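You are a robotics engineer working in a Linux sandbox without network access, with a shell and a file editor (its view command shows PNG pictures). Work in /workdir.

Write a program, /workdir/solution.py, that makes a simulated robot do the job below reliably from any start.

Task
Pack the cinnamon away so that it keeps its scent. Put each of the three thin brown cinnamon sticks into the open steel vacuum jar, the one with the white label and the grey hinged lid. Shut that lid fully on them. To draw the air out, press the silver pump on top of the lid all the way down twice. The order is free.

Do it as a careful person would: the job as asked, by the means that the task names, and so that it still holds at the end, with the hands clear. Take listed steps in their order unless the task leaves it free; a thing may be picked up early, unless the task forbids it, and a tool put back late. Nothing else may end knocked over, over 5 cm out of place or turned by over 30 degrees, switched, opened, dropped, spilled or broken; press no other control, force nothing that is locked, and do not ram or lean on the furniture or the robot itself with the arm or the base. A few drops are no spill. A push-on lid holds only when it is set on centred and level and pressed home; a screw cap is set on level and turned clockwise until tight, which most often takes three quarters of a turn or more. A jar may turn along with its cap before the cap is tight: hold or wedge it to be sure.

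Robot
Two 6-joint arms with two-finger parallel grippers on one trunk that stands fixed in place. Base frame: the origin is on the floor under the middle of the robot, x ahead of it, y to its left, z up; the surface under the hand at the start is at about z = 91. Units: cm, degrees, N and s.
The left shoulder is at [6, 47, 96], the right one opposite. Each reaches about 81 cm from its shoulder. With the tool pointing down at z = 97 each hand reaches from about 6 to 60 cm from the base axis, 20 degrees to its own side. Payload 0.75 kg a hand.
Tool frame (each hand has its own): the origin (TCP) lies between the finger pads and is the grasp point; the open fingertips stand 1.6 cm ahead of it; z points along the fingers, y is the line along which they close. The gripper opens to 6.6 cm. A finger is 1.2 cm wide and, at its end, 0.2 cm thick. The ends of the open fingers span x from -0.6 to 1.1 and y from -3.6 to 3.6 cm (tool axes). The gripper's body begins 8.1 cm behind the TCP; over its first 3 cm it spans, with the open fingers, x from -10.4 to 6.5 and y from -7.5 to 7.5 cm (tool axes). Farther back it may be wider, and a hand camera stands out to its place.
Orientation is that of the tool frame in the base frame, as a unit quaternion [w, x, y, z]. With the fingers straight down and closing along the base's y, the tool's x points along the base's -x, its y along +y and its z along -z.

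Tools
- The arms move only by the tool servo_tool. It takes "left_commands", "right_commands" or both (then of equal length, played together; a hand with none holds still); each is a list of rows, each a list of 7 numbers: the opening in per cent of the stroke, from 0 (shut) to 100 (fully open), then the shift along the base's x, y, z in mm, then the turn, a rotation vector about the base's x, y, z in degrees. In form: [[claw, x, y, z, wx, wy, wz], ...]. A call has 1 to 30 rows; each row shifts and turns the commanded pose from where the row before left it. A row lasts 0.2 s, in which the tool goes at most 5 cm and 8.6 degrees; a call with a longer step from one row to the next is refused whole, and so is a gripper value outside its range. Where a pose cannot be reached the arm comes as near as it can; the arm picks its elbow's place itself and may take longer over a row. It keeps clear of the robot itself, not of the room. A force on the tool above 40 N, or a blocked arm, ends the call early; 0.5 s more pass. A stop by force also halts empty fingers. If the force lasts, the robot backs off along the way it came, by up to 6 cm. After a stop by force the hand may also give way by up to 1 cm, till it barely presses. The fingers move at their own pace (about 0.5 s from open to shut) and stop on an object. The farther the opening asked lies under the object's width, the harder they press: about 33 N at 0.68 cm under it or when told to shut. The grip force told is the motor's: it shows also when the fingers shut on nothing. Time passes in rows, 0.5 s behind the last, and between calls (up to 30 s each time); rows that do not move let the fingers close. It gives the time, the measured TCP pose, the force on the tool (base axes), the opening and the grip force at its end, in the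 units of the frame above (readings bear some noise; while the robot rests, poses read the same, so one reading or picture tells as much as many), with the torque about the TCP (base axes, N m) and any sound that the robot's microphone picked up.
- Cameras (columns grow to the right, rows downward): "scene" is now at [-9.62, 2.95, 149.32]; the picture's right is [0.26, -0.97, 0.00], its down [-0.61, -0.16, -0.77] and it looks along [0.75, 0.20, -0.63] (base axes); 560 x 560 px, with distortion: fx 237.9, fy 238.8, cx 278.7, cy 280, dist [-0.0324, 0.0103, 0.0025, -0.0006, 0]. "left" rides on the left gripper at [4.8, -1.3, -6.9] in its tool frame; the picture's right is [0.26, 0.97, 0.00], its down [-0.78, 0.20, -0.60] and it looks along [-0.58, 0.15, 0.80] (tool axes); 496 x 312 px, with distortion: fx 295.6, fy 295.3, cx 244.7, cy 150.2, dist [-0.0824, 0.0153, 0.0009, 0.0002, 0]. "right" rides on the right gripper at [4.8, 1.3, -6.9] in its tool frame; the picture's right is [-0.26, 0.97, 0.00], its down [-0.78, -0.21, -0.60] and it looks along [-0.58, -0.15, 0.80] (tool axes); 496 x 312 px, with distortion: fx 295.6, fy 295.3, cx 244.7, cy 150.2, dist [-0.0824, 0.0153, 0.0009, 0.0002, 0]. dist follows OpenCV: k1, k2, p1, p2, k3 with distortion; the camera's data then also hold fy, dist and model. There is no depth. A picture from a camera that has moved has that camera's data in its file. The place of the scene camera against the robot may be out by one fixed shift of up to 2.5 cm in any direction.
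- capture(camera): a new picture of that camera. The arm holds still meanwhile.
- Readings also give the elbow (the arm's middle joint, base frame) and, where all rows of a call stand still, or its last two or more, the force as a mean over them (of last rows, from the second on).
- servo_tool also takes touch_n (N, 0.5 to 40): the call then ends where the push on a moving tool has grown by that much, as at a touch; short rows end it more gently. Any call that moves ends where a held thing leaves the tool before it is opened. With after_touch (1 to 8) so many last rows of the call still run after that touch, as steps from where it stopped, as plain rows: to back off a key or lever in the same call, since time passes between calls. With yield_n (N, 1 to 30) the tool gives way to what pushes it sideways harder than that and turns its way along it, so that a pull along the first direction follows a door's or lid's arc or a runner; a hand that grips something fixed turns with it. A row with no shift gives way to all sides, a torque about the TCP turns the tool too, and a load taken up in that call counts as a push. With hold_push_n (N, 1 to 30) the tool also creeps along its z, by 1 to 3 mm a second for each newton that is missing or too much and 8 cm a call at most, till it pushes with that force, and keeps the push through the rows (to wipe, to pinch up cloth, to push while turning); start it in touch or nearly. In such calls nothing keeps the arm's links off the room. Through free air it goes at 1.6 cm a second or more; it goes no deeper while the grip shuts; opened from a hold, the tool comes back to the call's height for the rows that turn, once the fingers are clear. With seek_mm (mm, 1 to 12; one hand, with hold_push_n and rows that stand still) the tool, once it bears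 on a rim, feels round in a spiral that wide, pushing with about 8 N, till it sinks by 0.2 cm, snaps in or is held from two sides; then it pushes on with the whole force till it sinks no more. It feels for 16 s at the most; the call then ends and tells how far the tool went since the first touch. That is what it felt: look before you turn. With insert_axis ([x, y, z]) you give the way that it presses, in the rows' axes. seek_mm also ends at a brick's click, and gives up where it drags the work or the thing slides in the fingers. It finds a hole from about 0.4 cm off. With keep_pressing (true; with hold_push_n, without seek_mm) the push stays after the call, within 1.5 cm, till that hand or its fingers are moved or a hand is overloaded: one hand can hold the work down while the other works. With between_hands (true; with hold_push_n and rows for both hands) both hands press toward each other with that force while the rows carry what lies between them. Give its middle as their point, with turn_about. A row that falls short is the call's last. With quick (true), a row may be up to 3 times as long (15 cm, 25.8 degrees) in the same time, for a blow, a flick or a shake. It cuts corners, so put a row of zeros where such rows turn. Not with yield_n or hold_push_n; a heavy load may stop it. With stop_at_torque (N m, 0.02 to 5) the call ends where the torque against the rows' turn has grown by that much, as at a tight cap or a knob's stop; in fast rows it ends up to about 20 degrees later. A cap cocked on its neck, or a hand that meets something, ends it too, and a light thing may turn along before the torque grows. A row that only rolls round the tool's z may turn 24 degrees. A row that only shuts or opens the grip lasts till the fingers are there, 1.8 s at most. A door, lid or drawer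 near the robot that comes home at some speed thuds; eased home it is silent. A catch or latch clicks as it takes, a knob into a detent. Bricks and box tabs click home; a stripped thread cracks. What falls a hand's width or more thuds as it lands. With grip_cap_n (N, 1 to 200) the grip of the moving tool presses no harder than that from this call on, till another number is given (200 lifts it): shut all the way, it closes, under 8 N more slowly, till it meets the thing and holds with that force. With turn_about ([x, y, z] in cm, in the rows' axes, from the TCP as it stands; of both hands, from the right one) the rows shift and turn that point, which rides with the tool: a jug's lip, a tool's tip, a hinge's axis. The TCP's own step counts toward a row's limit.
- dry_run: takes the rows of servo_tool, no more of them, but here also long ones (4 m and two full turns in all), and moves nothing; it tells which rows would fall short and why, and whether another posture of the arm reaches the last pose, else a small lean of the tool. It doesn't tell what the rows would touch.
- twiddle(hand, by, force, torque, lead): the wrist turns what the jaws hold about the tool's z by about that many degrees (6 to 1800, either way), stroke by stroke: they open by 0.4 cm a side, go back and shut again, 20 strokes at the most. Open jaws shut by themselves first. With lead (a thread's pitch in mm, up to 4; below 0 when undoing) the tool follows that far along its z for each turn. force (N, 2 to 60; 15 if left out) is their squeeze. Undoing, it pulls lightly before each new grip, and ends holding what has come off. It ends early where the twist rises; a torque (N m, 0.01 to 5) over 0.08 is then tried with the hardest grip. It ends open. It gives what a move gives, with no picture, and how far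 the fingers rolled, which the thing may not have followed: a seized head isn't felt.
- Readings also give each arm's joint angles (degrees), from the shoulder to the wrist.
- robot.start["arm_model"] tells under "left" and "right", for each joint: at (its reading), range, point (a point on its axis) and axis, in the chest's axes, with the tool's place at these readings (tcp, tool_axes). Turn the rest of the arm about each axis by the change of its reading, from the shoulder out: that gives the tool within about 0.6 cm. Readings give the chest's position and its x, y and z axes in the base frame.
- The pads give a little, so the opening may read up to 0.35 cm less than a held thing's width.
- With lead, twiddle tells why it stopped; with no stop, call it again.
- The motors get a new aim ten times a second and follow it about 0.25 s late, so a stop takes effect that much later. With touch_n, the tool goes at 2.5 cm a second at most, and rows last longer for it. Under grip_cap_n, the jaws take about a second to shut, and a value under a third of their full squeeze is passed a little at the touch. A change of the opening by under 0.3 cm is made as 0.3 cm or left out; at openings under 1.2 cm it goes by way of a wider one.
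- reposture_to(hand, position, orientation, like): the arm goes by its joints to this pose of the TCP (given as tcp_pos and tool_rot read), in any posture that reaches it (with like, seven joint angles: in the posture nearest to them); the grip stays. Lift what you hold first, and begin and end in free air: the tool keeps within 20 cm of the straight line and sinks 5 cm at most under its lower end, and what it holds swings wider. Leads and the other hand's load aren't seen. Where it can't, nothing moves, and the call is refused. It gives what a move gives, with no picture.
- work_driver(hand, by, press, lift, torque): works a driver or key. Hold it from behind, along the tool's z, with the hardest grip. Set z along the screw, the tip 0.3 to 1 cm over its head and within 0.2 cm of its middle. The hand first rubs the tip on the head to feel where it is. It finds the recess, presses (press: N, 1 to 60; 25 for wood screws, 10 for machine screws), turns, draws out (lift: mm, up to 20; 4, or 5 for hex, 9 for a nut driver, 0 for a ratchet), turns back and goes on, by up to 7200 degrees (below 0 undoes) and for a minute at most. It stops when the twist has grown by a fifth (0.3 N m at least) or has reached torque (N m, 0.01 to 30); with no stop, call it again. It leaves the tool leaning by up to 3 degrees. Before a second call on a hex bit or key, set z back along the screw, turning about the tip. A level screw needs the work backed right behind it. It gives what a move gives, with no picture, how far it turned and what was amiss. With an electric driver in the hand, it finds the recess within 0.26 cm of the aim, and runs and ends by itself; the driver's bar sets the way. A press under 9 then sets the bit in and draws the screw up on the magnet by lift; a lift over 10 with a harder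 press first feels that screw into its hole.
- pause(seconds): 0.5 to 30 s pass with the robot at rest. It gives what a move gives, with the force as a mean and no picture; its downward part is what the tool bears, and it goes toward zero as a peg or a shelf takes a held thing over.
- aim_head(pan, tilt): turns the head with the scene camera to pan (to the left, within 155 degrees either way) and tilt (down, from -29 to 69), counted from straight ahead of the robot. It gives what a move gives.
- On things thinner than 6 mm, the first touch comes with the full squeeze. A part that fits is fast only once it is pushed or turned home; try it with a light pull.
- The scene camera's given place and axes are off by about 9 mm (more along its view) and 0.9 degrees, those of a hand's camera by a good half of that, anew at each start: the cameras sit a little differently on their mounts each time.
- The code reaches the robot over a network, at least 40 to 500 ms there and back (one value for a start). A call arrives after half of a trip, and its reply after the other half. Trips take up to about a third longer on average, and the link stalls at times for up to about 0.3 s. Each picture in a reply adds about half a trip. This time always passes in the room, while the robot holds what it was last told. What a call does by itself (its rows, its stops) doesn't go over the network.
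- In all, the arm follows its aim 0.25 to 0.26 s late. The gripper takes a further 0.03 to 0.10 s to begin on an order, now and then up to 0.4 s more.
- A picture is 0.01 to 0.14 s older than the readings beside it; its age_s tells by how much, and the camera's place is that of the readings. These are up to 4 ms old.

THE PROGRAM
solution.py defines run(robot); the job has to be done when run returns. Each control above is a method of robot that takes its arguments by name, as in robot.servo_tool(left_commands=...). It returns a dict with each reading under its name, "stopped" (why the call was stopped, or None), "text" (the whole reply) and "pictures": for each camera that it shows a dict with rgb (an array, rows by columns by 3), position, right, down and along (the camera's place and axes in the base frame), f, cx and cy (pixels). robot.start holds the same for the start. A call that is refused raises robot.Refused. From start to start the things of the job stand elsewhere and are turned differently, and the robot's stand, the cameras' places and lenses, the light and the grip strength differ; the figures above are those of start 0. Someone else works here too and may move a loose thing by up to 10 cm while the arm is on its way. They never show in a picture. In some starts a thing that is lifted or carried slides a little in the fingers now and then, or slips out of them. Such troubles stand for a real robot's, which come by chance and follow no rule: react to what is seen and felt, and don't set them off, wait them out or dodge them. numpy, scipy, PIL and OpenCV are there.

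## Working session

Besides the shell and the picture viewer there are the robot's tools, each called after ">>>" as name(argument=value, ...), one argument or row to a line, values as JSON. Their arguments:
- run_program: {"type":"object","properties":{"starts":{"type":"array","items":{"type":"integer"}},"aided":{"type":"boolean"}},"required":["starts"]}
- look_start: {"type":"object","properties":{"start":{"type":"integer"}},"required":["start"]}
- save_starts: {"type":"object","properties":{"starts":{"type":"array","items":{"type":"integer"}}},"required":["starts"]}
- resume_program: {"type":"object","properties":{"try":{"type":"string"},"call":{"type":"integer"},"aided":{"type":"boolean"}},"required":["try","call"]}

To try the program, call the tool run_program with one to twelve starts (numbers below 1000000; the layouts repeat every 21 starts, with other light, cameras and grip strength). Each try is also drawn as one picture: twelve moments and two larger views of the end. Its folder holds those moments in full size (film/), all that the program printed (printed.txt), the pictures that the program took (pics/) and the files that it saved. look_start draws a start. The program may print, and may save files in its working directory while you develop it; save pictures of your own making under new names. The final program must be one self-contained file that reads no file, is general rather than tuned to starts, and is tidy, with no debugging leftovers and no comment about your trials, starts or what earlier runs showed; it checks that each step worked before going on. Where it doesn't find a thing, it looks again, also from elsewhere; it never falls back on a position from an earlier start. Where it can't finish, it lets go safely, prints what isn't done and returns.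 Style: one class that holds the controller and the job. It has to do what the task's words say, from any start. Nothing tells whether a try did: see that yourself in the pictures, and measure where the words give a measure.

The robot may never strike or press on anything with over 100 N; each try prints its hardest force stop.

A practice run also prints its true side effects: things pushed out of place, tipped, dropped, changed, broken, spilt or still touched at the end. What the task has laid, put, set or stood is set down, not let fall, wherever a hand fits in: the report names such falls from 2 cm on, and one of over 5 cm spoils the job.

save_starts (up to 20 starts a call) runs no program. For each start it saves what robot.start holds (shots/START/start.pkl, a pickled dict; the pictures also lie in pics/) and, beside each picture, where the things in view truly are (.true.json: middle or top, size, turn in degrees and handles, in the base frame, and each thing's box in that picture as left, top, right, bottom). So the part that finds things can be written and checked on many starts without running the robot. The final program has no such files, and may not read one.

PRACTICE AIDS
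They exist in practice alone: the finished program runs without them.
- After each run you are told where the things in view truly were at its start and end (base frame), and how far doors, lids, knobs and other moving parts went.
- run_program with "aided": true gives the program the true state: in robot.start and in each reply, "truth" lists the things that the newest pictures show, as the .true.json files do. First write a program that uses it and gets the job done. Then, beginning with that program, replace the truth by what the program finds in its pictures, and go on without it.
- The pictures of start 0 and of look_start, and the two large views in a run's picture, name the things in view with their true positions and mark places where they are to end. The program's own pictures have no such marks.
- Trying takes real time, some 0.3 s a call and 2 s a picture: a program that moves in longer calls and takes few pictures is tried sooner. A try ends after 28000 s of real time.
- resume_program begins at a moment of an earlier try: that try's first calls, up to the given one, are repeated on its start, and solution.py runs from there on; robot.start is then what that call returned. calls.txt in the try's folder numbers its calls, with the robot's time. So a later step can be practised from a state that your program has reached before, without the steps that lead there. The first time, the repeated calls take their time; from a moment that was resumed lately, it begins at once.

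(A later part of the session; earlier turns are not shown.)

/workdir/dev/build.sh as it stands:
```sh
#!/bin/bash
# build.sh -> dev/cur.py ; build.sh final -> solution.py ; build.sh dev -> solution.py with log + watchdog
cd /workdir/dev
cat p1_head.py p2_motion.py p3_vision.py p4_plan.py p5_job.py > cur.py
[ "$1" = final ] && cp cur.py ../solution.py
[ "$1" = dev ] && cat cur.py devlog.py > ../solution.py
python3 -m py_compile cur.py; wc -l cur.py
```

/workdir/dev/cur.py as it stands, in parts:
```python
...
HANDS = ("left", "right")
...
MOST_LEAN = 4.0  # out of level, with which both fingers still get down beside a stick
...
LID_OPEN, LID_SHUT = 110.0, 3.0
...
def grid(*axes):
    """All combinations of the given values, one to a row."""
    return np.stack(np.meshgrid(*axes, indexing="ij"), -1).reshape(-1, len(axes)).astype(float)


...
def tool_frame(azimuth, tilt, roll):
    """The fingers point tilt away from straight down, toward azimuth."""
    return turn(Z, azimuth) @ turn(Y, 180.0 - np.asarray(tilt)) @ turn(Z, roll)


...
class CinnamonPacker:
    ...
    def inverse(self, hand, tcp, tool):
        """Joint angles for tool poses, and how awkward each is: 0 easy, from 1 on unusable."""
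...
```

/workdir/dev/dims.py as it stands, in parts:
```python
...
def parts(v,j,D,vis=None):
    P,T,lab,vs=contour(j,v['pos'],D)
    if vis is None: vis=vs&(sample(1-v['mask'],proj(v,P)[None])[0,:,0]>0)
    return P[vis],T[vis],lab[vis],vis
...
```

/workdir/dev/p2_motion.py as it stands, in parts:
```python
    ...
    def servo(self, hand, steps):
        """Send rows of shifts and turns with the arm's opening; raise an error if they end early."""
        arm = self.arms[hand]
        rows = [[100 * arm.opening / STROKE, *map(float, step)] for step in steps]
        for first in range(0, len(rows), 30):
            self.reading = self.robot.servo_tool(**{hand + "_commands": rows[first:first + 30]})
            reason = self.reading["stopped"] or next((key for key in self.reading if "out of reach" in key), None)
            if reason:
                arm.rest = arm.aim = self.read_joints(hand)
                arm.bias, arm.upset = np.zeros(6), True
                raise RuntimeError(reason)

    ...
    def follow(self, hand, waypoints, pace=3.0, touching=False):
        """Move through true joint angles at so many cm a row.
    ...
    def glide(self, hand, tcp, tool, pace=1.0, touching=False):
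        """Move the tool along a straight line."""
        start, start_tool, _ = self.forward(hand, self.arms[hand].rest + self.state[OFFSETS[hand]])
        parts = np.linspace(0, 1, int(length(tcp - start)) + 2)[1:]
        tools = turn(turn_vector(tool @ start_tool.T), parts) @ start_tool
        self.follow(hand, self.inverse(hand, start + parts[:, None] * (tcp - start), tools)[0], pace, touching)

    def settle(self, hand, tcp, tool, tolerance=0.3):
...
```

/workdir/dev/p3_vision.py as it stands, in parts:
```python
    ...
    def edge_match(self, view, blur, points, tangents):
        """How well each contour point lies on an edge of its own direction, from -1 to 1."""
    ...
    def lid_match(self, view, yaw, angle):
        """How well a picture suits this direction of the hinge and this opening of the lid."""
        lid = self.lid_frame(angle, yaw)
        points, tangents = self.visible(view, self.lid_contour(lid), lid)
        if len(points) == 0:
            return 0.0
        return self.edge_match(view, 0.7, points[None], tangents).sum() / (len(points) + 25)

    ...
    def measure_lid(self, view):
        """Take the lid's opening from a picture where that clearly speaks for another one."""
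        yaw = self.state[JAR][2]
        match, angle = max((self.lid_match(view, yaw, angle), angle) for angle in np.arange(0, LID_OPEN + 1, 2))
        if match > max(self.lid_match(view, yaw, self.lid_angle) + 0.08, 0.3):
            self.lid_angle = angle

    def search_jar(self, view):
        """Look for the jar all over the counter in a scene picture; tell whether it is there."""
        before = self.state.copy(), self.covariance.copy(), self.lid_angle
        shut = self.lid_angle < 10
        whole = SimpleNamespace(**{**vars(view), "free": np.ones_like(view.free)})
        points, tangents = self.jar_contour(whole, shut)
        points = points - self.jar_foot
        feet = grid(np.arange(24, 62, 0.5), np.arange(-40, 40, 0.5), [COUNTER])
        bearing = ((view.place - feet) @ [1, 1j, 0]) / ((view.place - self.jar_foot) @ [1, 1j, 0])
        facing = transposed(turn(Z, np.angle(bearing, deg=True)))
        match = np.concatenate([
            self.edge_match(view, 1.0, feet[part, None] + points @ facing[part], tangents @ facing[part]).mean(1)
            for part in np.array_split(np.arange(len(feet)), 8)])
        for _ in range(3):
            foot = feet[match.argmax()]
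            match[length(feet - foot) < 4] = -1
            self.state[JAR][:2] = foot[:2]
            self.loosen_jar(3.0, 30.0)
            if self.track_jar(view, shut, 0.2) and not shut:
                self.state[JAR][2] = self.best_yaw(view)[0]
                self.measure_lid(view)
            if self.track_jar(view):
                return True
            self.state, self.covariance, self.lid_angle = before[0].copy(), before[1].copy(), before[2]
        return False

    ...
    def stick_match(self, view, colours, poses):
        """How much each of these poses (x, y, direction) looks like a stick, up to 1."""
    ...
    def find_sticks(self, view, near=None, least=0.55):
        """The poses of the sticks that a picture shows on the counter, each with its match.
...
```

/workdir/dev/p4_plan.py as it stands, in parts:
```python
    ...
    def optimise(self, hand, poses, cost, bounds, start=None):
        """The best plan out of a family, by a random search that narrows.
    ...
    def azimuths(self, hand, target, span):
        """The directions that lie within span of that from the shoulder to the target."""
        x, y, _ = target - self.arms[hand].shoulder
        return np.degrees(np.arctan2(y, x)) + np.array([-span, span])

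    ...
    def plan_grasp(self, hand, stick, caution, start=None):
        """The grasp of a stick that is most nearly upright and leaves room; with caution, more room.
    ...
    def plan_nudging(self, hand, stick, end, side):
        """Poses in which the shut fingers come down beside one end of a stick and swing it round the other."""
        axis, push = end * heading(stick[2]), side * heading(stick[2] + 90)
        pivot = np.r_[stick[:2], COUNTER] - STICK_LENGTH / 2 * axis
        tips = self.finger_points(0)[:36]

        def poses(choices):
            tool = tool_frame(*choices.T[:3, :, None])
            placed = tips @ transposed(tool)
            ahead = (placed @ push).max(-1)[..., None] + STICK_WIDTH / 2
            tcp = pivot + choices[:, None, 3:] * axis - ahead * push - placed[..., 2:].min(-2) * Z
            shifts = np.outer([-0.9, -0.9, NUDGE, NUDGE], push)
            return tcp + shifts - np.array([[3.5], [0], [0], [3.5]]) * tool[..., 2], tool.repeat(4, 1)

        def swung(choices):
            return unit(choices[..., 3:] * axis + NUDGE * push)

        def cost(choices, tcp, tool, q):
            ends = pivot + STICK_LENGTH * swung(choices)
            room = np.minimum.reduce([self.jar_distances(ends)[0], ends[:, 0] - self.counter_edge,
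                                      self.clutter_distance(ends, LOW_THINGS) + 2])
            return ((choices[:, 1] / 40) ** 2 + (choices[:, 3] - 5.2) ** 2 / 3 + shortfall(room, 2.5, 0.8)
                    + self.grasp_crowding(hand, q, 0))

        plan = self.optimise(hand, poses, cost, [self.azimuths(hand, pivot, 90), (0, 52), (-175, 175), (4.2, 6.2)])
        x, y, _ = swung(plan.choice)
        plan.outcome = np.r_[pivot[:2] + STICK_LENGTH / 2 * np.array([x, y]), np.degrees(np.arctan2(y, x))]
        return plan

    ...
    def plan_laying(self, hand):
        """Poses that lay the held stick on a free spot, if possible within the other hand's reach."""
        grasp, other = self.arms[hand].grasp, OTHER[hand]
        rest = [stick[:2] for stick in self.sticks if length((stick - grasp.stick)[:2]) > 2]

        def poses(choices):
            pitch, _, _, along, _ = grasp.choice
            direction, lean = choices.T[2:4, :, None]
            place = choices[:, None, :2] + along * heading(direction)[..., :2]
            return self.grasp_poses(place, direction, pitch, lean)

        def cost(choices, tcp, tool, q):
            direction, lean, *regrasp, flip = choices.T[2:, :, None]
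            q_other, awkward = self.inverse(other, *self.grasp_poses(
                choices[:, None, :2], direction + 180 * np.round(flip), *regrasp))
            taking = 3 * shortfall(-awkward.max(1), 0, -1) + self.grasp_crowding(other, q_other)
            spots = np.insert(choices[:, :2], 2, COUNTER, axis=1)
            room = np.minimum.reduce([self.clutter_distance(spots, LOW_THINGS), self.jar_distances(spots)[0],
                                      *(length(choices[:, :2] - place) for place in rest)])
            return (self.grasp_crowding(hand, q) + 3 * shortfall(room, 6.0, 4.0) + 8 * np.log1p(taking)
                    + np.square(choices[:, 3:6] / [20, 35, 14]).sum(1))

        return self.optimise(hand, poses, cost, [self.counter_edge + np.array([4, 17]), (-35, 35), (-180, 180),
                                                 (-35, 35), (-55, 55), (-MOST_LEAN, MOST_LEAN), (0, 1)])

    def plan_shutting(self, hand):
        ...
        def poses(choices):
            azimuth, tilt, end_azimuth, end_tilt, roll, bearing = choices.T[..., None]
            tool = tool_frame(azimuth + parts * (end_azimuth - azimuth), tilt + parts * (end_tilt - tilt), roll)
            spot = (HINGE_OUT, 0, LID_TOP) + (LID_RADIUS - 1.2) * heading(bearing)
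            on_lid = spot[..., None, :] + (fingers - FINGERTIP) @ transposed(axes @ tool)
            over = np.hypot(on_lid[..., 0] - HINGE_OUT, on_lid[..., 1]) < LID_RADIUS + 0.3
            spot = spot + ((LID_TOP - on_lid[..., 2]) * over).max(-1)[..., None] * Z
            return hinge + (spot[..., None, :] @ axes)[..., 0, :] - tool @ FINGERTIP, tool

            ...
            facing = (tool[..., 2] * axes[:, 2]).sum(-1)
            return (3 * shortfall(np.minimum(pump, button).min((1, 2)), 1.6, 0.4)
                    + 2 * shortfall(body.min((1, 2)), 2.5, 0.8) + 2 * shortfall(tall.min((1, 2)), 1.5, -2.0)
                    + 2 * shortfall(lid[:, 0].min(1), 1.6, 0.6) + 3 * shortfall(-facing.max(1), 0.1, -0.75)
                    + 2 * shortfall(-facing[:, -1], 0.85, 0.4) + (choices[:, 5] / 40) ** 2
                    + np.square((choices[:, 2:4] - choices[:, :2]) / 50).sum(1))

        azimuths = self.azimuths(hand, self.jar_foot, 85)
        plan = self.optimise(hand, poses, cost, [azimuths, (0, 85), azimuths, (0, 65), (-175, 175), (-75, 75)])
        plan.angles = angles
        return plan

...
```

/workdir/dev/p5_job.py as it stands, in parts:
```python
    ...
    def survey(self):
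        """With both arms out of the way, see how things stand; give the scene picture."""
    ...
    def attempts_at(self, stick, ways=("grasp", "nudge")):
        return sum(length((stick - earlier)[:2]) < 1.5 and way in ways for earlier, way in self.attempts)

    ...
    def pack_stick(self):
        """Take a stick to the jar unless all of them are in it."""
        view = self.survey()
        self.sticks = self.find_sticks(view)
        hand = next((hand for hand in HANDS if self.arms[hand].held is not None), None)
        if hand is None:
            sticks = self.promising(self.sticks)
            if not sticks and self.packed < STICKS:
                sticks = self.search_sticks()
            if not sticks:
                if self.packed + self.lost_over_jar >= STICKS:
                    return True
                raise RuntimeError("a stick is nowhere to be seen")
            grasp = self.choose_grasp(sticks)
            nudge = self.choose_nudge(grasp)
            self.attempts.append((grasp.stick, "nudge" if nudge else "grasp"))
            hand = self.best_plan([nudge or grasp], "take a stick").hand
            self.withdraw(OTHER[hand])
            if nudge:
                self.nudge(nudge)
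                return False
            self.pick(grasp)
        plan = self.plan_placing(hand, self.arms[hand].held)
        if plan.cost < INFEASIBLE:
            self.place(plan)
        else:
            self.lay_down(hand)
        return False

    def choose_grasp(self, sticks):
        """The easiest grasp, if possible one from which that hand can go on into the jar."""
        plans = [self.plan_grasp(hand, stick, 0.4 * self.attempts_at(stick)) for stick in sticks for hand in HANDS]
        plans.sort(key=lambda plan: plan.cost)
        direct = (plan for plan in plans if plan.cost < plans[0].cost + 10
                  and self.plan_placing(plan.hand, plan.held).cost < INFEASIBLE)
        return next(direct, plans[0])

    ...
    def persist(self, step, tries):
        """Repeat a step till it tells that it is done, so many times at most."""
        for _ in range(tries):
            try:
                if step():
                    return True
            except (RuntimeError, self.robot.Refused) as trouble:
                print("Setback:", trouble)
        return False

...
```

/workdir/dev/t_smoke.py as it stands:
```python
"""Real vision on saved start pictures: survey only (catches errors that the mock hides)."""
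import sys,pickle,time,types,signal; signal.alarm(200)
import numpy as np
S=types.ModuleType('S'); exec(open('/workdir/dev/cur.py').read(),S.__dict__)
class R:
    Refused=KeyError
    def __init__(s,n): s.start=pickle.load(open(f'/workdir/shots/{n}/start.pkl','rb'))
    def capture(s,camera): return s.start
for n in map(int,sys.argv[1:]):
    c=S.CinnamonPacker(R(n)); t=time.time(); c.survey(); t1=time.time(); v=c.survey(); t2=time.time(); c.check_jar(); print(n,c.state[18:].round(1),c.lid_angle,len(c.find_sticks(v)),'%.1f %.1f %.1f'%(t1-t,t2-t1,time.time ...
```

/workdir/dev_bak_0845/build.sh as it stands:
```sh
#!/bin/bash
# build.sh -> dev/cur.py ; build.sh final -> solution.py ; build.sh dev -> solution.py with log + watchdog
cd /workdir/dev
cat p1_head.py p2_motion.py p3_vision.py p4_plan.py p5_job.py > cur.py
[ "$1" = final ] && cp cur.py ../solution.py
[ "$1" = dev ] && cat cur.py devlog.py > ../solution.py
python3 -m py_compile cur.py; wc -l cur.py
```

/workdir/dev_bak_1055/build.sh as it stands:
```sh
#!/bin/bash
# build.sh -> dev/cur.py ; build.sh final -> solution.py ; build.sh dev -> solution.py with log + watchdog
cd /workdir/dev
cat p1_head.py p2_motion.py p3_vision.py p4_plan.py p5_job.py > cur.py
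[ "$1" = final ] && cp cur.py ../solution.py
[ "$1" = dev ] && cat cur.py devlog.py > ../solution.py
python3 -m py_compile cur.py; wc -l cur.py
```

>>> run_program(
  starts=[0,2,3,9,13,16],
  aided=true,
)

```text
start 0: the program ran to its end; ended at 346 s after 187 calls; force stops 0; side effects: none; picture: runs/016_start0/film.png
truly, at the start (base frame, cm): cinnamon stick middle [46.1, 19.4, 91.4], turned -30.0 degrees; vacuum jar middle [37.1, 4.5, 97.5], turned -87.0 degrees; cinnamon stick middle [46.7, 34.4, 91.4], turned -54.0 degrees; cinnamon stick middle [42.7, -14.6, 91.4], turned -4.0 degrees; vacuum jar lid middle [46.2, 4.9, 109.6], turned to 110.0 degrees (shut 0.0, open 110.0); bread slice middle [38.3, -43.5, 92.9]; sponge middle [38.0, 40.0, 92.5]; bread board middle [38.5, -37.0, 91.6], turned 90.0 degrees; bread slice middle [38.3, -30.5, 92.9]; toaster browning dial middle [51.2, -43.0, 94.8], turned to 100.0 degrees (shut 0.0, open 250.0); toaster cancel button middle [51.5, -37.0, 94.8], slid to -0.0 (shut 0.0, open 0.2); toaster lever middle [62.1, -40.0, 103.6], slid to -0.0 (shut 0.0, open 7.6); toaster middle [65.2, -40.0, 100.5], turned -90.0 degrees; plate drawer middle [50.3, -46.1, 76.6], slid to 0.0 (shut 0.0, open 39.0)
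truly, at the end (base frame, cm): vacuum jar middle [37.1, 4.5, 97.5], turned -87.0 degrees; vacuum jar lid middle [37.0, 4.5, 105.0], turned to -0.0 degrees (shut 0.0, open 110.0); vacuum jar pump middle [37.1, 4.5, 108.6], slid to -0.0 (shut 0.0, open 2.0); bread slice middle [38.3, -43.5, 92.9]; sponge middle [38.0, 40.0, 92.5]; bread board middle [38.5, -37.0, 91.6], turned 90.0 degrees; bread slice middle [38.3, -30.5, 92.9]; toaster browning dial middle [51.2, -43.0, 94.8], turned to 100.0 degrees (shut 0.0, open 250.0); toaster cancel button middle [51.5, -37.0, 94.8], slid to -0.0 (shut 0.0, open 0.2); toaster lever middle [62.1, -40.0, 103.6], slid to -0.0 (shut 0.0, open 7.6); toaster middle [65.2, -40.0, 100.5], turned -90.0 degrees; plate drawer middle [50.3, -46.1, 76.6], slid to 0.0 (shut 0.0, open 39.0)
truly, parts that move: vacuum jar lid turns from 0 (shut) to 110 (open) degrees: 110 at the start, -0 to 110 on the way, -0 at the end; toaster browning dial turns from 0 (shut) to 250 (open) degrees: 100 at the start, 100 to 100 on the way, 100 at the end; toaster cancel button slides from 0 (shut) to 2 (open) mm: -0 at the start, -0 to -0 on the way, -0 at the end; toaster lever slides from 0 (shut) to 76 (open) mm: -0 at the start, -0 to -0 on the way, -0 at the end; plate drawer slides from 0 (shut) to 390 (open) mm: 0 at the start, 0 to 0 on the way, 0 at the end; sandwich press switch turns from -7 (shut) to 7 (open) degrees: -7 at the start, -7 to -7 on the way, -7 at the end; sandwich press plate turns from 0 (shut) to 100 (open) degrees: -0 at the start, -0 to -0 on the way, -0 at the end; dishwasher program dial turns from 0 (shut) to 240 (open) degrees: 0 at the start, 0 to 0 on the way, 0 at the end
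Setback: the stick is no longer in its place
Setback: the jar is no longer in its place
Setback: slipped
Setback: the jar has moved
Setback: the jar is no longer in its place
end: packed 2 strokes 2 t 345.5 pics 65

start 2: the program ran to its end; ended at 348 s after 189 calls; force stops 0; side effects: none; picture: runs/016_start2/film.png
truly, at the start (base frame, cm): cinnamon stick middle [43.1, 13.0, 91.4], turned -110.0 degrees; vacuum jar middle [38.0, -7.3, 97.5], turned -65.0 degrees; cinnamon stick middle [32.8, 22.4, 91.4], turned 130.0 degrees; cinnamon stick middle [40.5, -19.1, 91.4], turned -68.0 degrees; vacuum jar lid middle [46.3, -3.5, 109.6], turned to 110.0 degrees (shut 0.0, open 110.0); bread slice middle [38.3, -43.5, 92.9]; sponge middle [38.0, 40.0, 92.5]; bread board middle [38.5, -37.0, 91.6], turned 90.0 degrees; bread slice middle [38.3, -30.5, 92.9]; toaster browning dial middle [51.2, -43.0, 94.8], turned to 100.0 degrees (shut 0.0, open 250.0); toaster cancel button middle [51.5, -37.0, 94.8], slid to -0.0 (shut 0.0, open 0.2); toaster lever middle [62.1, -40.0, 103.6], slid to -0.0 (shut 0.0, open 7.6); toaster middle [65.2, -40.0, 100.5], turned -90.0 degrees; plate drawer middle [50.3, -46.1, 76.6], slid to 0.0 (shut 0.0, open 39.0)
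truly, at the end (base frame, cm): cinnamon stick middle [37.7, -5.3, 92.6], turned 132.0 degrees; vacuum jar middle [38.0, -7.3, 97.5], turned -65.0 degrees; cinnamon stick middle [37.4, -7.4, 91.9], turned -158.0 degrees; cinnamon stick middle [35.3, -5.8, 92.8], turned 145.0 degrees; vacuum jar lid middle [37.9, -7.3, 105.0], turned to -0.0 degrees (shut 0.0, open 110.0); vacuum jar pump middle [38.0, -7.3, 108.6], slid to -0.0 (shut 0.0, open 2.0); bread slice middle [38.3, -43.5, 92.9]; sponge middle [38.0, 40.0, 92.5]; bread board middle [38.5, -37.0, 91.6], turned 90.0 degrees; bread slice middle [38.3, -30.5, 92.9]; toaster browning dial middle [51.2, -43.0, 94.8], turned to 100.0 degrees (shut 0.0, open 250.0); toaster cancel button middle [51.5, -37.0, 94.8], slid to -0.0 (shut 0.0, open 0.2); toaster lever middle [62.1, -40.0, 103.6], slid to -0.0 (shut 0.0, open 7.6); air release button middle [38.3, -11.6, 106.3], slid to -0.0 (shut 0.0, open 0.3); toaster middle [65.2, -40.0, 100.5], turned -90.0 degrees; plate drawer middle [50.3, -46.1, 76.6], slid to 0.0 (shut 0.0, open 39.0)
truly, parts that move: vacuum jar lid turns from 0 (shut) to 110 (open) degrees: 110 at the start, -0 to 110 on the way, -0 at the end; toaster browning dial turns from 0 (shut) to 250 (open) degrees: 100 at the start, 100 to 100 on the way, 100 at the end; toaster cancel button slides from 0 (shut) to 2 (open) mm: -0 at the start, -0 to -0 on the way, -0 at the end; toaster lever slides from 0 (shut) to 76 (open) mm: -0 at the start, -0 to -0 on the way, -0 at the end; plate drawer slides from 0 (shut) to 390 (open) mm: 0 at the start, 0 to 0 on the way, 0 at the end; sandwich press plate turns from 0 (shut) to 100 (open) degrees: -0 at the start, -0 to -0 on the way, -0 at the end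; dishwasher program dial turns from 0 (shut) to 240 (open) degrees: 0 at the start, 0 to 0 on the way, 0 at the end; vacuum jar pump slides from 0 (shut) to 20 (open) mm: -0 at the start, -0 to 20 on the way, -0 at the end
Setback: the stick is no longer in its place
Setback: the jar has moved
Setback: slipped
Setback: the jar has moved
Setback: the jar is no longer in its place
end: packed 3 strokes 2 t 347.8 pics 61

start 3: the program ran to its end; ended at 365 s after 188 calls; force stops 0; side effects: none; picture: runs/016_start3/film.png
truly, at the start (base frame, cm): cinnamon stick middle [38.7, 3.7, 91.4], turned -96.0 degrees; vacuum jar middle [36.5, -9.1, 97.5], turned -92.0 degrees; cinnamon stick middle [38.2, 12.9, 91.4], turned -82.0 degrees; cinnamon stick middle [44.8, -17.7, 91.4], turned 9.0 degrees; vacuum jar lid middle [45.6, -9.5, 109.6], turned to 110.0 degrees (shut 0.0, open 110.0); bread slice middle [38.3, -48.5, 92.9]; bread board middle [38.5, -42.0, 91.6], turned 90.0 degrees; bread slice middle [38.3, -35.5, 92.9]; sponge middle [38.0, 35.0, 92.5]; toaster browning dial middle [51.2, -48.0, 94.8], turned to 100.0 degrees (shut 0.0, open 250.0); toaster cancel button middle [51.5, -42.0, 94.8], slid to -0.0 (shut 0.0, open 0.2); toaster lever middle [62.1, -45.0, 103.6], slid to -0.0 (shut 0.0, open 7.6); toaster middle [65.2, -45.0, 100.5], turned -90.0 degrees; spray bottle middle [43.0, 84.0, 104.5], turned -150.0 degrees; bread bin lid middle [69.8, 61.0, 104.8], turned to -0.0 degrees (shut 0.0, open 98.0); plate drawer middle [50.3, -51.1, 76.6], slid to 0.0 (shut 0.0, open 39.0)
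truly, at the end (base frame, cm): vacuum jar middle [36.5, -9.1, 97.5], turned -93.0 degrees; vacuum jar lid middle [36.4, -9.1, 105.0], turned to -0.0 degrees (shut 0.0, open 110.0); vacuum jar pump middle [36.5, -9.1, 108.6], slid to -0.0 (shut 0.0, open 2.0); bread slice middle [38.3, -48.5, 92.9]; bread board middle [38.5, -42.0, 91.6], turned 90.0 degrees; bread slice middle [38.3, -35.5, 92.9]; sponge middle [38.0, 35.0, 92.5]; toaster browning dial middle [51.2, -48.0, 94.8], turned to 100.0 degrees (shut 0.0, open 250.0); toaster cancel button middle [51.5, -42.0, 94.8], slid to -0.0 (shut 0.0, open 0.2); toaster lever middle [62.1, -45.0, 103.6], slid to -0.0 (shut 0.0, open 7.6); air release button middle [34.8, -13.0, 106.3], slid to -0.0 (shut 0.0, open 0.3); toaster middle [65.2, -45.0, 100.5], turned -90.0 degrees; bread bin lid middle [69.8, 61.0, 104.8], turned to -0.0 degrees (shut 0.0, open 98.0); plate drawer middle [50.3, -51.1, 76.6], slid to 0.0 (shut 0.0, open 39.0)
truly, parts that move: vacuum jar lid turns from 0 (shut) to 110 (open) degrees: 110 at the start, -0 to 110 on the way, -0 at the end; toaster browning dial turns from 0 (shut) to 250 (open) degrees: 100 at the start, 100 to 100 on the way, 100 at the end; toaster cancel button slides from 0 (shut) to 2 (open) mm: -0 at the start, -0 to -0 on the way, -0 at the end; toaster lever slides from 0 (shut) to 76 (open) mm: -0 at the start, -0 to -0 on the way, -0 at the end; bread bin lid turns from 0 (shut) to 98 (open) degrees: -0 at the start, -0 to -0 on the way, -0 at the end; plate drawer slides from 0 (shut) to 390 (open) mm: 0 at the start, 0 to 0 on the way, 0 at the end; sandwich press plate turns from 0 (shut) to 100 (open) degrees: -0 at the start, -0 to -0 on the way, -0 at the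 end; dishwasher program dial turns from 0 (shut) to 240 (open) degrees: 0 at the start, 0 to 0 on the way, 0 at the end
Setback: the stick is no longer in its place
Setback: the jar has moved
Setback: slipped
Setback: the jar is no longer in its place
Setback: the jar has moved
end: packed 2 strokes 2 t 364.2 pics 68

start 9: the program ran to its end; ended at 350 s after 196 calls; force stops 0; side effects: none; picture: runs/016_start9/film.png
truly, at the start (base frame, cm): cinnamon stick middle [44.1, 13.7, 91.4], turned -119.0 degrees; vacuum jar middle [40.9, 0.6, 97.5], turned 63.0 degrees; cinnamon stick middle [46.0, 26.1, 91.4], turned -59.0 degrees; cinnamon stick middle [38.8, -15.4, 91.4], turned 94.0 degrees; vacuum jar lid middle [32.8, 4.7, 109.6], turned to 110.0 degrees (shut 0.0, open 110.0); vacuum jar pump middle [29.8, 6.2, 108.3], slid to -0.0 (shut 0.0, open 2.0); sponge middle [43.0, 45.0, 92.5]; bread slice middle [43.3, -38.5, 92.9]; bread board middle [43.5, -32.0, 91.6], turned 90.0 degrees; bread slice middle [43.3, -25.5, 92.9]; toaster browning dial middle [56.2, -38.0, 94.8], turned to 100.0 degrees (shut 0.0, open 250.0); air release button middle [33.0, 9.0, 110.5], slid to -0.0 (shut 0.0, open 0.3); toaster lever middle [67.1, -35.0, 103.6], slid to -0.0 (shut 0.0, open 7.6); chickpea pot middle [31.9, -84.0, 95.2], turned 0.0 degrees; dishwasher power button middle [37.2, 29.1, 77.1], slid to -0.0 (shut 0.0, open 0.2)
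truly, at the end (base frame, cm): cinnamon stick middle [40.4, -0.7, 92.0], turned -59.0 degrees; vacuum jar middle [41.0, 0.5, 97.5], turned 64.0 degrees; cinnamon stick middle [39.4, 1.7, 91.9], turned -42.0 degrees; vacuum jar lid middle [41.1, 0.5, 105.0], turned to -0.0 degrees (shut 0.0, open 110.0); vacuum jar pump middle [41.0, 0.5, 108.6], slid to -0.0 (shut 0.0, open 2.0); sponge middle [43.0, 45.0, 92.5]; bread slice middle [43.3, -38.5, 92.9]; bread board middle [43.5, -32.0, 91.6], turned 90.0 degrees; bread slice middle [43.3, -25.5, 92.9]; toaster browning dial middle [56.2, -38.0, 94.8], turned to 100.0 degrees (shut 0.0, open 250.0); toaster lever middle [67.1, -35.0, 103.6], slid to -0.0 (shut 0.0, open 7.6); chickpea pot middle [31.9, -84.0, 95.2], turned 0.0 degrees
truly, parts that move: vacuum jar lid turns from 0 (shut) to 110 (open) degrees: 110 at the start, -0 to 110 on the way, -0 at the end; vacuum jar pump slides from 0 (shut) to 20 (open) mm: -0 at the start, -0 to 20 on the way, -0 at the end; toaster browning dial turns from 0 (shut) to 250 (open) degrees: 100 at the start, 100 to 100 on the way, 100 at the end; air release button slides from 0 (shut) to 3 (open) mm: -0 at the start, -0 to -0 on the way, -0 at the end; toaster lever slides from 0 (shut) to 76 (open) mm: -0 at the start, -0 to -0 on the way, -0 at the end; dishwasher power button slides from 0 (shut) to 2 (open) mm: -0 at the start, -0 to -0 on the way, -0 at the end; sandwich press plate turns from 0 (shut) to 100 (open) degrees: -0 at the start, -0 to -0 on the way, -0 at the end; dishwasher program dial turns from 0 (shut) to 240 (open) degrees: 0 at the start, 0 to 0 on the way, 0 at the end
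Setback: the stick is no longer in its place
Setback: the jar has moved
Setback: slipped
Setback: the jar is no longer in its place
Setback: the jar has moved
end: packed 3 strokes 2 t 350.1 pics 66

start 13: the program ran to its end; ended at 435 s after 190 calls; force stops 0; side effects: none; picture: runs/016_start13/film.png
truly, at the start (base frame, cm): cinnamon stick middle [31.6, 14.5, 91.4], turned 12.0 degrees; vacuum jar middle [41.3, -5.6, 97.5], turned -106.0 degrees; cinnamon stick middle [38.6, 5.6, 91.4], turned -51.0 degrees; cinnamon stick middle [33.3, -24.9, 91.4], turned -75.0 degrees; vacuum jar lid middle [50.1, -8.1, 109.6], turned to 110.0 degrees (shut 0.0, open 110.0); bread slice middle [38.3, -50.5, 92.9]; bread board middle [38.5, -57.0, 91.6], turned 90.0 degrees; spray bottle trigger middle [46.2, 70.8, 113.5], turned to -0.0 degrees (shut 0.0, open 20.0); bread slice middle [38.3, -63.5, 92.9]; spray bottle middle [43.0, 69.0, 104.5], turned -150.0 degrees; toaster cancel button middle [51.5, -57.0, 94.8], slid to -0.0 (shut 0.0, open 0.2); toaster browning dial middle [51.2, -63.0, 94.8], turned to 100.0 degrees (shut 0.0, open 250.0); sponge middle [38.0, 20.0, 92.5]; toaster lever middle [62.1, -60.0, 103.6], slid to -0.0 (shut 0.0, open 7.6); soap pump head middle [59.9, 69.4, 108.0], slid to -0.0 (shut 0.0, open 1.6); toaster middle [65.2, -60.0, 100.5], turned -90.0 degrees
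truly, at the end (base frame, cm): vacuum jar middle [41.2, -5.5, 97.5], turned -105.0 degrees; vacuum jar lid middle [41.1, -5.5, 105.0], turned to -0.0 degrees (shut 0.0, open 110.0); vacuum jar pump middle [41.2, -5.5, 108.6], slid to -0.0 (shut 0.0, open 2.0); bread slice middle [38.3, -50.5, 92.9]; bread board middle [38.5, -57.0, 91.6], turned 90.0 degrees; bread slice middle [38.3, -63.5, 92.9]; spray bottle middle [43.0, 69.0, 104.5], turned -150.0 degrees; toaster cancel button middle [51.5, -57.0, 94.8], slid to -0.0 (shut 0.0, open 0.2); toaster browning dial middle [51.2, -63.0, 94.8], turned to 100.0 degrees (shut 0.0, open 250.0); sponge middle [38.0, 20.0, 92.5]; toaster lever middle [62.1, -60.0, 103.6], slid to -0.0 (shut 0.0, open 7.6); soap pump head middle [59.9, 69.4, 108.0], slid to -0.0 (shut 0.0, open 1.6); toaster middle [65.2, -60.0, 100.5], turned -90.0 degrees; bread bin lid middle [69.8, 46.0, 104.8], turned to -0.0 degrees (shut 0.0, open 98.0); soap dispenser middle [62.0, 69.0, 98.1], turned -100.0 degrees
truly, parts that move: vacuum jar lid turns from 0 (shut) to 110 (open) degrees: 110 at the start, -0 to 110 on the way, -0 at the end; spray bottle trigger turns from 0 (shut) to 20 (open) degrees: -0 at the start, -0 to -0 on the way, -0 at the end; toaster cancel button slides from 0 (shut) to 2 (open) mm: -0 at the start, -0 to -0 on the way, -0 at the end; toaster browning dial turns from 0 (shut) to 250 (open) degrees: 100 at the start, 100 to 100 on the way, 100 at the end; toaster lever slides from 0 (shut) to 76 (open) mm: -0 at the start, -0 to -0 on the way, -0 at the end; soap pump head slides from 0 (shut) to 16 (open) mm: -0 at the start, -0 to -0 on the way, -0 at the end; sandwich press plate turns from 0 (shut) to 100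 (open) degrees: -0 at the start, -0 to -0 on the way, -0 at the end; dishwasher program dial turns from 0 (shut) to 240 (open) degrees: 0 at the start, 0 to 0 on the way, 0 at the end
Setback: the stick is no longer in its place
Setback: the jar has moved
Setback: slipped
Setback: the jar has moved
Setback: the jar is no longer in its place
end: packed 2 strokes 2 t 433.8 pics 66

start 16: the program ran to its end; ended at 374 s after 182 calls; force stops 0; side effects: none; picture: runs/016_start16/film.png
truly, at the start (base frame, cm): cinnamon stick middle [45.2, 25.3, 91.4], turned 127.0 degrees; vacuum jar middle [37.8, 8.7, 97.5], turned -89.0 degrees; cinnamon stick middle [41.7, 35.7, 91.4], turned -128.0 degrees; cinnamon stick middle [37.6, -2.5, 91.4], turned -31.0 degrees; vacuum jar lid middle [46.9, 8.8, 109.6], turned to 110.0 degrees (shut 0.0, open 110.0); sponge middle [38.0, 45.0, 92.5]; bread slice middle [38.3, -38.5, 92.9]; bread board middle [38.5, -32.0, 91.6], turned 90.0 degrees; toaster browning dial middle [51.2, -38.0, 94.8], turned to 100.0 degrees (shut 0.0, open 250.0); bread slice middle [38.3, -25.5, 92.9]; toaster lever middle [62.1, -35.0, 103.6], slid to -0.0 (shut 0.0, open 7.6); toaster middle [65.2, -35.0, 100.5], turned -90.0 degrees; plate drawer middle [50.3, -41.1, 76.6], slid to 0.0 (shut 0.0, open 39.0); dishwasher program dial middle [31.3, 23.3, 77.7], turned to 0.0 degrees (shut 0.0, open 240.0)
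truly, at the end (base frame, cm): vacuum jar middle [37.8, 8.7, 97.5], turned -89.0 degrees; vacuum jar lid middle [37.6, 8.7, 105.0], turned to -0.0 degrees (shut 0.0, open 110.0); vacuum jar pump middle [37.8, 8.7, 108.6], slid to -0.0 (shut 0.0, open 2.0); sponge middle [38.0, 45.0, 92.5]; bread slice middle [38.3, -38.5, 92.9]; bread board middle [38.5, -32.0, 91.6], turned 90.0 degrees; toaster browning dial middle [51.2, -38.0, 94.8], turned to 100.0 degrees (shut 0.0, open 250.0); bread slice middle [38.3, -25.5, 92.9]; toaster lever middle [62.1, -35.0, 103.6], slid to -0.0 (shut 0.0, open 7.6); toaster middle [65.2, -35.0, 100.5], turned -90.0 degrees; air release button middle [36.3, 4.6, 106.3], slid to -0.0 (shut 0.0, open 0.3); plate drawer middle [50.3, -41.1, 76.6], slid to 0.0 (shut 0.0, open 39.0); dishwasher program dial middle [31.3, 23.3, 77.7], turned to 0.0 degrees (shut 0.0, open 240.0)
truly, parts that move: vacuum jar lid turns from 0 (shut) to 110 (open) degrees: 110 at the start, -0 to 110 on the way, -0 at the end; toaster browning dial turns from 0 (shut) to 250 (open) degrees: 100 at the start, 100 to 100 on the way, 100 at the end; toaster lever slides from 0 (shut) to 76 (open) mm: -0 at the start, -0 to -0 on the way, -0 at the end; plate drawer slides from 0 (shut) to 390 (open) mm: 0 at the start, 0 to 0 on the way, 0 at the end; dishwasher program dial turns from 0 (shut) to 240 (open) degrees: 0 at the start, 0 to 0 on the way, 0 at the end; sandwich press switch turns from -7 (shut) to 7 (open) degrees: -7 at the start, -7 to -7 on the way, -7 at the end; sandwich press plate turns from 0 (shut) to 100 (open) degrees: -0 at the start, -0 to -0 on the way, -0 at the end; dishwasher start button slides from 0 (shut) to 2 (open) mm: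 -0 at the start, -0 to -0 on the way, -0 at the end
Setback: the jar has moved
Setback: slipped
Setback: the jar is no longer in its place
Setback: the jar is no longer in its place
end: packed 2 strokes 2 t 373.9 pics 64
```

```bash
cd /workdir; dev/build.sh dev; for s in 0 3 13 16 2 9; do echo == $s; grep -e SLIP -e "TRUE cinn" -e '> search_st' -e SHOVE runs/016_start$s/log.txt | sed 's/TRUE cinnamon stick//; s/^ *//' | tail -n +4 | tr '\n' ';'; echo; done
```

```text
1369 cur.py
== 0
SHOVE [-4.61  2.03];[48.1, 31.3, 100.2] 25.0;[33.5, 47.1, 101.2] 3.0;[41.3, 23.8, 111.7] 339.0;[40.1, 16.0, 113.5] 335.0;[36.3, 4.9, 109.1] 335.0;[36.7, 4.8, 102.8] 336.0;[38.2, 3.7, 92.0] 275.0;SLIP [ 35.73   3.22 110.22];[38.2, 3.6, 92.0] 333.0;[35.8, 5.3, 92.8] 151.0;[41.0, 15.6, 108.9] 345.0;[36.6, 5.1, 110.5] 334.0;[39.0, 3.7, 101.5] 328.0;[39.5, 5.9, 92.5] 312.0;[35.8, 5.5, 92.9] 150.0;> search_sticks t=185;SHOVE [5.93 1.32];[39.5, 5.9, 92.5] 311.0;SHOVE [ 9.63 -2.5 ];
== 3
SHOVE [-7.42  1.38];[35.8, 4.3, 111.7] 320.0;[34.3, 46.9, 100.1] 180.0;[42.4, 10.2, 107.2] 127.0;[37.1, -1.2, 110.2] 113.0;[34.8, -6.3, 109.9] 112.0;[36.3, -9.7, 104.0] 113.0;[37.0, -7.0, 91.9] 157.0;SLIP [ 34.36  -6.21 110.59];[37.4, -7.7, 92.8] 346.0;> search_sticks t=161;[36.0, -9.9, 109.3] 219.0;[37.4, -8.9, 100.2] 222.0;[36.9, -8.9, 92.0] 321.0;[39.0, -9.4, 93.0] 268.0;> search_sticks t=208;SHOVE [-6.16 -7.35];SHOVE [-2.28 -5.13];
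== 13
SHOVE [6.93 0.84];[37.6, -19.8, 101.6] 354.0;[34.1, -46.7, 100.4] 181.0;[42.8, -26.7, 106.4] 219.0;[42.6, -21.0, 108.9] 228.0;[40.6, -6.9, 109.1] 243.0;[41.5, -5.2, 103.3] 242.0;[40.5, -6.3, 91.9] 264.0;SLIP [ 40.08  -3.41 109.52];[40.2, -8.8, 92.6] 57.0;[40.3, -6.1, 91.9] 233.0;[39.8, -3.7, 109.7] 305.0;[42.3, -7.0, 103.2] 301.0;[43.3, -5.8, 92.0] 101.0;[39.6, -5.8, 91.9] 231.0;> search_sticks t=237;[40.2, -8.8, 92.5] 67.0;SHOVE [6.12 6.37];SHOVE [9.25 1.45];
== 16
SHOVE [5.46 4.58];[43.2, 28.0, 108.3] 159.0;[33.7, 47.2, 100.7] 179.0;[41.3, 28.8, 107.2] 140.0;[41.2, 23.0, 109.1] 130.0;[37.9, 9.5, 108.6] 111.0;[37.4, 9.1, 101.8] 114.0;[37.5, 8.8, 91.9] 112.0;SLIP [ 36.58   7.46 109.75];[37.7, 11.9, 92.7] 113.0;[36.3, 9.8, 110.1] 333.0;[39.0, 8.9, 101.5] 333.0;[37.9, 8.1, 92.8] 304.0;> search_sticks t=202;SHOVE [-3.65  8.11];SHOVE [-7.8   5.79];
== 2
SHOVE [-2.91 -4.29];[34.9, 9.1, 102.2] 193.0;[34.8, 46.5, 100.7] 180.0;[42.3, 14.4, 109.1] 20.0;[38.9, 6.4, 111.7] 346.0;[35.7, -5.8, 110.1] 312.0;[37.7, -7.9, 104.7] 311.0;[37.3, -7.4, 91.9] 141.0;SLIP [41.76 13.31 96.13];[41.9, 12.8, 91.4] 325.0;[37.2, -8.2, 110.6] 219.0;[38.8, -6.7, 101.5] 221.0;[35.5, -5.7, 92.8] 236.0;[36.5, -4.9, 110.0] 133.0;[39.2, -7.7, 103.4] 129.0;[37.5, -7.4, 91.9] 303.0;[37.9, -6.8, 92.7] 200.0;[37.4, -7.4, 91.9] 299.0;[35.4, -5.8, 92.8] 235.0;SHOVE [-5.34  0.13];[37.8, -5.3, 92.6] 221.0;[37.4, -7.4, 91.9] 291.0;SHOVE [-9.06  1.78];
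== 9
SHOVE [4.91 1.82];[45.6, 0.5, 110.2] 71.0;[38.8, -46.9, 99.8] 182.0;[46.6, -16.5, 106.4] 233.0;[43.5, -7.3, 108.5] 246.0;[40.4, -1.0, 108.6] 252.0;[41.3, 1.0, 102.9] 253.0;[42.7, -1.1, 91.9] 234.0;SLIP [44.23 19.2  97.14];[44.4, 20.1, 91.4] 210.0;[42.2, 2.8, 110.2] 77.0;[42.0, 2.1, 105.9] 77.0;[39.5, 1.6, 91.9] 44.0;[41.0, 2.9, 110.8] 76.0;[41.2, 2.4, 105.6] 79.0;[40.3, -0.6, 92.0] 258.0;[39.3, 1.8, 91.9] 48.0;SHOVE [-2.26  7.5 ];[40.4, -0.7, 92.0] 31.0;SHOVE [-4.77  5.33];
```

```bash
cd /workdir; export OMP_NUM_THREADS=1; (timeout 570 python3 dev/sim.py 0 18 1 > /tmp/a.txt 2>&1 &  timeout 570 python3 dev/sim.py 18 36 1 > /tmp/b.txt 2>&1; wait); cat /tmp/a.txt /tmp/b.txt | uniq -c | cut -c5-200
```

```text
  1 0 inside 3 lid 0.0 strokes 2 minc 1.32 t 179 calls 91 cpu 22
  1 1 inside 3 lid 0.0 strokes 2 minc 0.52 t 219 calls 105 cpu 39
  2 Setback: there is no free way for the arm
  1 2 inside 3 lid 0.0 strokes 2 minc 0.77 t 184 calls 92 cpu 32
  1 3 inside 3 lid 0.0 strokes 2 minc 1.00 t 190 calls 91 cpu 32
  1 4 inside 3 lid 0.0 strokes 2 minc 1.30 t 178 calls 90 cpu 23
  1 5 inside 3 lid 0.0 strokes 2 minc 1.23 t 193 calls 91 cpu 23
  1 6 inside 3 lid 0.0 strokes 2 minc 1.35 t 183 calls 89 cpu 23
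  1 7 inside 3 lid 0.0 strokes 2 minc 1.32 t 175 calls 89 cpu 19
  5 Setback: no arm has the reach and the room to take a stick
 11 Setback: a stick is nowhere to be seen
  1 Not done: put the three sticks into the jar; shut the lid; press the pump twice
  1 8 inside 2 lid 110.0 strokes 0 minc 1.39 t 693 calls 220 cpu 88 [ 36.9  -3.6 -12.2] [[46.0, 0.2, 70.3]]
  1 9 inside 3 lid 0.0 strokes 2 minc 1.03 t 186 calls 92 cpu 18
  1 10 inside 3 lid 0.0 strokes 2 minc 1.38 t 185 calls 90 cpu 21
  1 11 inside 3 lid 0.0 strokes 2 minc 1.41 t 181 calls 87 cpu 15
  1 12 inside 3 lid 0.0 strokes 2 minc 1.03 t 280 calls 137 cpu 68
  1 13 inside 3 lid 0.0 strokes 2 minc 0.64 t 190 calls 96 cpu 20
  1 14 inside 3 lid 0.0 strokes 2 minc 0.70 t 232 calls 114 cpu 35
  1 15 inside 3 lid 0.0 strokes 2 minc 1.38 t 180 calls 92 cpu 19
  1 16 inside 3 lid 0.0 strokes 2 minc 1.34 t 175 calls 88 cpu 18
  1 17 inside 3 lid 0.0 strokes 2 minc 1.05 t 184 calls 91 cpu 17
  1 18 inside 3 lid 0.0 strokes 2 minc 1.07 t 191 calls 92 cpu 24
  1 19 inside 3 lid 0.0 strokes 2 minc 0.94 t 199 calls 96 cpu 24
  1 20 inside 3 lid 0.0 strokes 2 minc 1.04 t 186 calls 92 cpu 28
  1 21 inside 3 lid 0.0 strokes 2 minc 1.36 t 183 calls 90 cpu 25
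  1 Setback: there is no free way for the arm
  1 22 inside 3 lid 0.0 strokes 2 minc 1.32 t 205 calls 94 cpu 39
  1 23 inside 3 lid 0.0 strokes 2 minc 1.22 t 185 calls 91 cpu 25
  1 24 inside 3 lid 0.0 strokes 2 minc 1.20 t 188 calls 93 cpu 21
  1 25 inside 3 lid 0.0 strokes 2 minc 1.31 t 178 calls 89 cpu 20
  1 26 inside 3 lid 0.0 strokes 2 minc 1.22 t 203 calls 96 cpu 28
  1 27 inside 3 lid 0.0 strokes 2 minc 1.15 t 178 calls 90 cpu 20
  1 28 inside 3 lid 0.0 strokes 2 minc 0.77 t 203 calls 99 cpu 33
  1 29 inside 3 lid 0.0 strokes 2 minc 1.20 t 193 calls 90 cpu 23
  1 30 inside 3 lid 0.0 strokes 2 minc 1.43 t 238 calls 115 cpu 38
  1 31 inside 3 lid 0.0 strokes 2 minc 1.10 t 199 calls 93 cpu 23
  1 32 inside 3 lid 0.0 strokes 2 minc 1.27 t 183 calls 88 cpu 21
  1 33 inside 3 lid 0.0 strokes 2 minc 0.66 t 390 calls 218 cpu 59
  1 34 inside 3 lid 0.0 strokes 2 minc 1.36 t 175 calls 90 cpu 17
  1 35 inside 3 lid 0.0 strokes 2 minc 1.46 t 242 calls 115 cpu 44
```

```bash
cd /workdir; python3 -m pyflakes dev/cur.py 2>&1 | head; awk 'length>110 {print FILENAME": "FNR": "length}' dev/p?_*.py; python3 - <<'EOF'
import re,ast
s=open('/workdir/dev/cur.py').read(); t=ast.parse(s)
names=[n.name for n in ast.walk(t) if isinstance(n,ast.FunctionDef)]+re.findall(r'\b[A-Z][A-Z_]+\b',s)+re.findall(r'\.(\w+) ?=[^=]',s)+re.findall(r'(\w+)=',s)
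for n in sorted(set(names)):
    if len(re.findall(r'\b'+n+r'\b',s))<2: print(n,end=' ')
EOF
grep -n -i -e "start [0-9]" -e trial -e debug -e "run " dev/cur.py | head
```

```text
python3.13: No module named pyflakes
dev/p2_motion.py: 17: 114
dev/p2_motion.py: 69: 111
dev/p3_vision.py: 152: 112
dev/p3_vision.py: 167: 113
dev/p4_plan.py: 154: 111
dev/p4_plan.py: 177: 115
dev/p4_plan.py: 227: 111
dev/p4_plan.py: 240: 112
dev/p4_plan.py: 260: 111
dev/p5_job.py: 119: 115
INTER_LINEAR __init__ deg indexing indices return_distances return_indices return_predecessors 33:# Jar. On the lid, lengths run from the hinge across it, sideways, and out of its top.
762:                trials = pose + grid(steps, steps, 12 * steps)
763:                scores = self.stick_match(view, colours, trials)
764:                pose = trials[scores > scores.max() - 0.02].mean(0)
```

```bash
cd /workdir; python3 - <<'EOF'
def sub(p,pairs):
    s=open(p).read()
    for a,b in pairs:
        assert s.count(a)==1,(p,a,s.count(a)); s=s.replace(a,b)
    open(p,'w').write(s)
sub('dev/p2_motion.py',[
('''            reason = self.reading["stopped"] or next((key for key in self.reading if "out of reach" in key), None)
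''','''            short = [key for key in self.reading if "out of reach" in key]
            reason = self.reading["stopped"] or "; ".join(short)
'''),
('''        self.follow(hand, self.inverse(hand, start + parts[:, None] * (tcp - start), tools)[0], pace, touching)
''','''        line = start + parts[:, None] * (tcp - start)
        self.follow(hand, self.inverse(hand, line, tools)[0], pace, touching)
''')])
sub('dev/p3_vision.py',[
('''        match, angle = max((self.lid_match(view, yaw, angle), angle) for angle in np.arange(0, LID_OPEN + 1, 2))
''','''        angles = np.arange(0, LID_OPEN + 1, 2)
        match, angle = max((self.lid_match(view, yaw, angle), angle) for angle in angles)
'''),
('''        match = np.concatenate([
            self.edge_match(view, 1.0, feet[part, None] + points @ facing[part], tangents @ facing[part]).mean(1)
            for part in np.array_split(np.arange(len(feet)), 8)])
''','''        match = np.concatenate([
            self.edge_match(view, 1.0, feet[part, None] + points @ facing[part], tangents @ facing[part])
            for part in np.array_split(np.arange(len(feet)), 8)]).mean(1)
'''),
('''                trials = pose + grid(steps, steps, 12 * steps)
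                scores = self.stick_match(view, colours, trials)
                pose = trials[scores''','''                nearby = pose + grid(steps, steps, 12 * steps)
                scores = self.stick_match(view, colours, nearby)
                pose = nearby[scores''')])
sub('dev/p4_plan.py',[
('''        """Poses in which the shut fingers come down beside one end of a stick and swing it round the other."""''',
 '''        """Poses in which the shut fingers push one end of a stick aside, so that it swings round."""'''),
('''        plan = self.optimise(hand, poses, cost, [self.azimuths(hand, pivot, 90), (0, 52), (-175, 175), (4.2, 6.2)])
''','''        bounds = [self.azimuths(hand, pivot, 90), (0, 52), (-175, 175), (4.2, 6.2)]
        plan = self.optimise(hand, poses, cost, bounds)
'''),
('''        return self.optimise(hand, poses, cost, [self.counter_edge + np.array([4, 17]), (-35, 35), (-180, 180),
                                                 (-35, 35), (-55, 55), (-MOST_LEAN, MOST_LEAN), (0, 1)])
''','''        bounds = [self.counter_edge + np.array([4, 17]), (-35, 35), (-180, 180),
                  (-35, 35), (-55, 55), (-MOST_LEAN, MOST_LEAN), (0, 1)]
        return self.optimise(hand, poses, cost, bounds)
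'''),
('''            tool = tool_frame(azimuth + parts * (end_azimuth - azimuth), tilt + parts * (end_tilt - tilt), roll)
''','''            tool = tool_frame(azimuth + parts * (end_azimuth - azimuth),
                              tilt + parts * (end_tilt - tilt), roll)
'''),
('''        plan = self.optimise(hand, poses, cost, [azimuths, (0, 85), azimuths, (0, 65), (-175, 175), (-75, 75)])
''','''        bounds = [azimuths, (0, 85), azimuths, (0, 65), (-175, 175), (-75, 75)]
        plan = self.optimise(hand, poses, cost, bounds)
''')])
sub('dev/p5_job.py',[
('''        plans = [self.plan_grasp(hand, stick, 0.4 * self.attempts_at(stick)) for stick in sticks for hand in HANDS]
''','''        plans = [self.plan_grasp(hand, stick, 0.4 * self.attempts_at(stick))
                 for stick in sticks for hand in HANDS]
'''),
('"a stick is nowhere to be seen"','"no stick is to be seen that could be taken"'),
('except (RuntimeError, self.robot.Refused) as trouble','except (RuntimeError, ValueError, self.robot.Refused) as trouble'),
('''        """Take a stick to the jar unless all of them are in it."""
        view = self.survey()
        self.sticks = self.find_sticks(view)
''','''        """Take a stick to the jar unless all of them are in it.

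        A stick that slipped out over the jar and lies nowhere else has fallen into it.
        """
        self.sticks = self.find_sticks(self.survey())
''')])
EOF
dev/build.sh; for f in runs/01[346]_*/log.txt; do echo -n "$(echo $f | cut -c6-16) "; awk '/> work_pump/{w=1} w&&/> press/{p=1} p&&/follow /{l=$0} /<press/{if(p){match(l,/tip \[[^]]*\]/); n=split(substr(l,RSTART,RLENGTH),a," "); printf "%s ", a[n]; p=0}}' $f; echo; done | paste - - - 
```

```text
1379 cur.py
013_start42 106.66] 106.72] 	013_start43 ] 106.86] 	013_start46 
013_start47 107.25] 107.27] 	013_start50 107.03] 107.09] 	013_start52 106.78] 106.77] 
013_start54 106.84] 106.86] 	013_start59 106.98] 106.98] 	013_start60 107.09] 107.12] 
013_start61 107.01] 107.04] 	013_start62 106.94] 107.02] 	013_start67 106.86] 106.89] 
014_start10 106.82] ] 	014_start13 106.88] 106.78] 	014_start68 106.86] 106.87] 
014_start69 107.24] 107.23] 	014_start70 ] 106.98] 	014_start71 107.14] 107.16] 
014_start88 107.06] 107.02] 	014_start92 106.97] 106.98] 	016_start0/ 106.76] 106.72] 
016_start13 107.11] 107.11] 	016_start16 106.95] 106.92] 	016_start2/ ] 106.82] 
016_start3/ 107.02] 106.95] 	016_start9/ 106.93] 106.97] 	
```

```bash
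cd /workdir; grep -n "while " dev/cur.py; export OMP_NUM_THREADS=1; (timeout 300 python3 dev/sim.py 3 5 0 &  timeout 300 python3 dev/t_smoke.py 1 12 2>&1 | tail -5; wait); dev/build.sh final; cmp solution.py dev/cur.py
```

```text
826:            while way[-1] != 1:
1333:        while self.strokes < PUMP_STROKES:
1 [36.5  1.2 38.7] 110.0 3 1.5 0.9 1.4
12 [ 37.6  -7.4 328.1] 110.0 2 1.4 0.8 1.2
3 inside 3 lid 0.0 strokes 2 minc 1.31 t 183 calls 89 cpu 22
4 inside 3 lid 0.0 strokes 2 minc 1.32 t 206 calls 104 cpu 32
1379 cur.py
```

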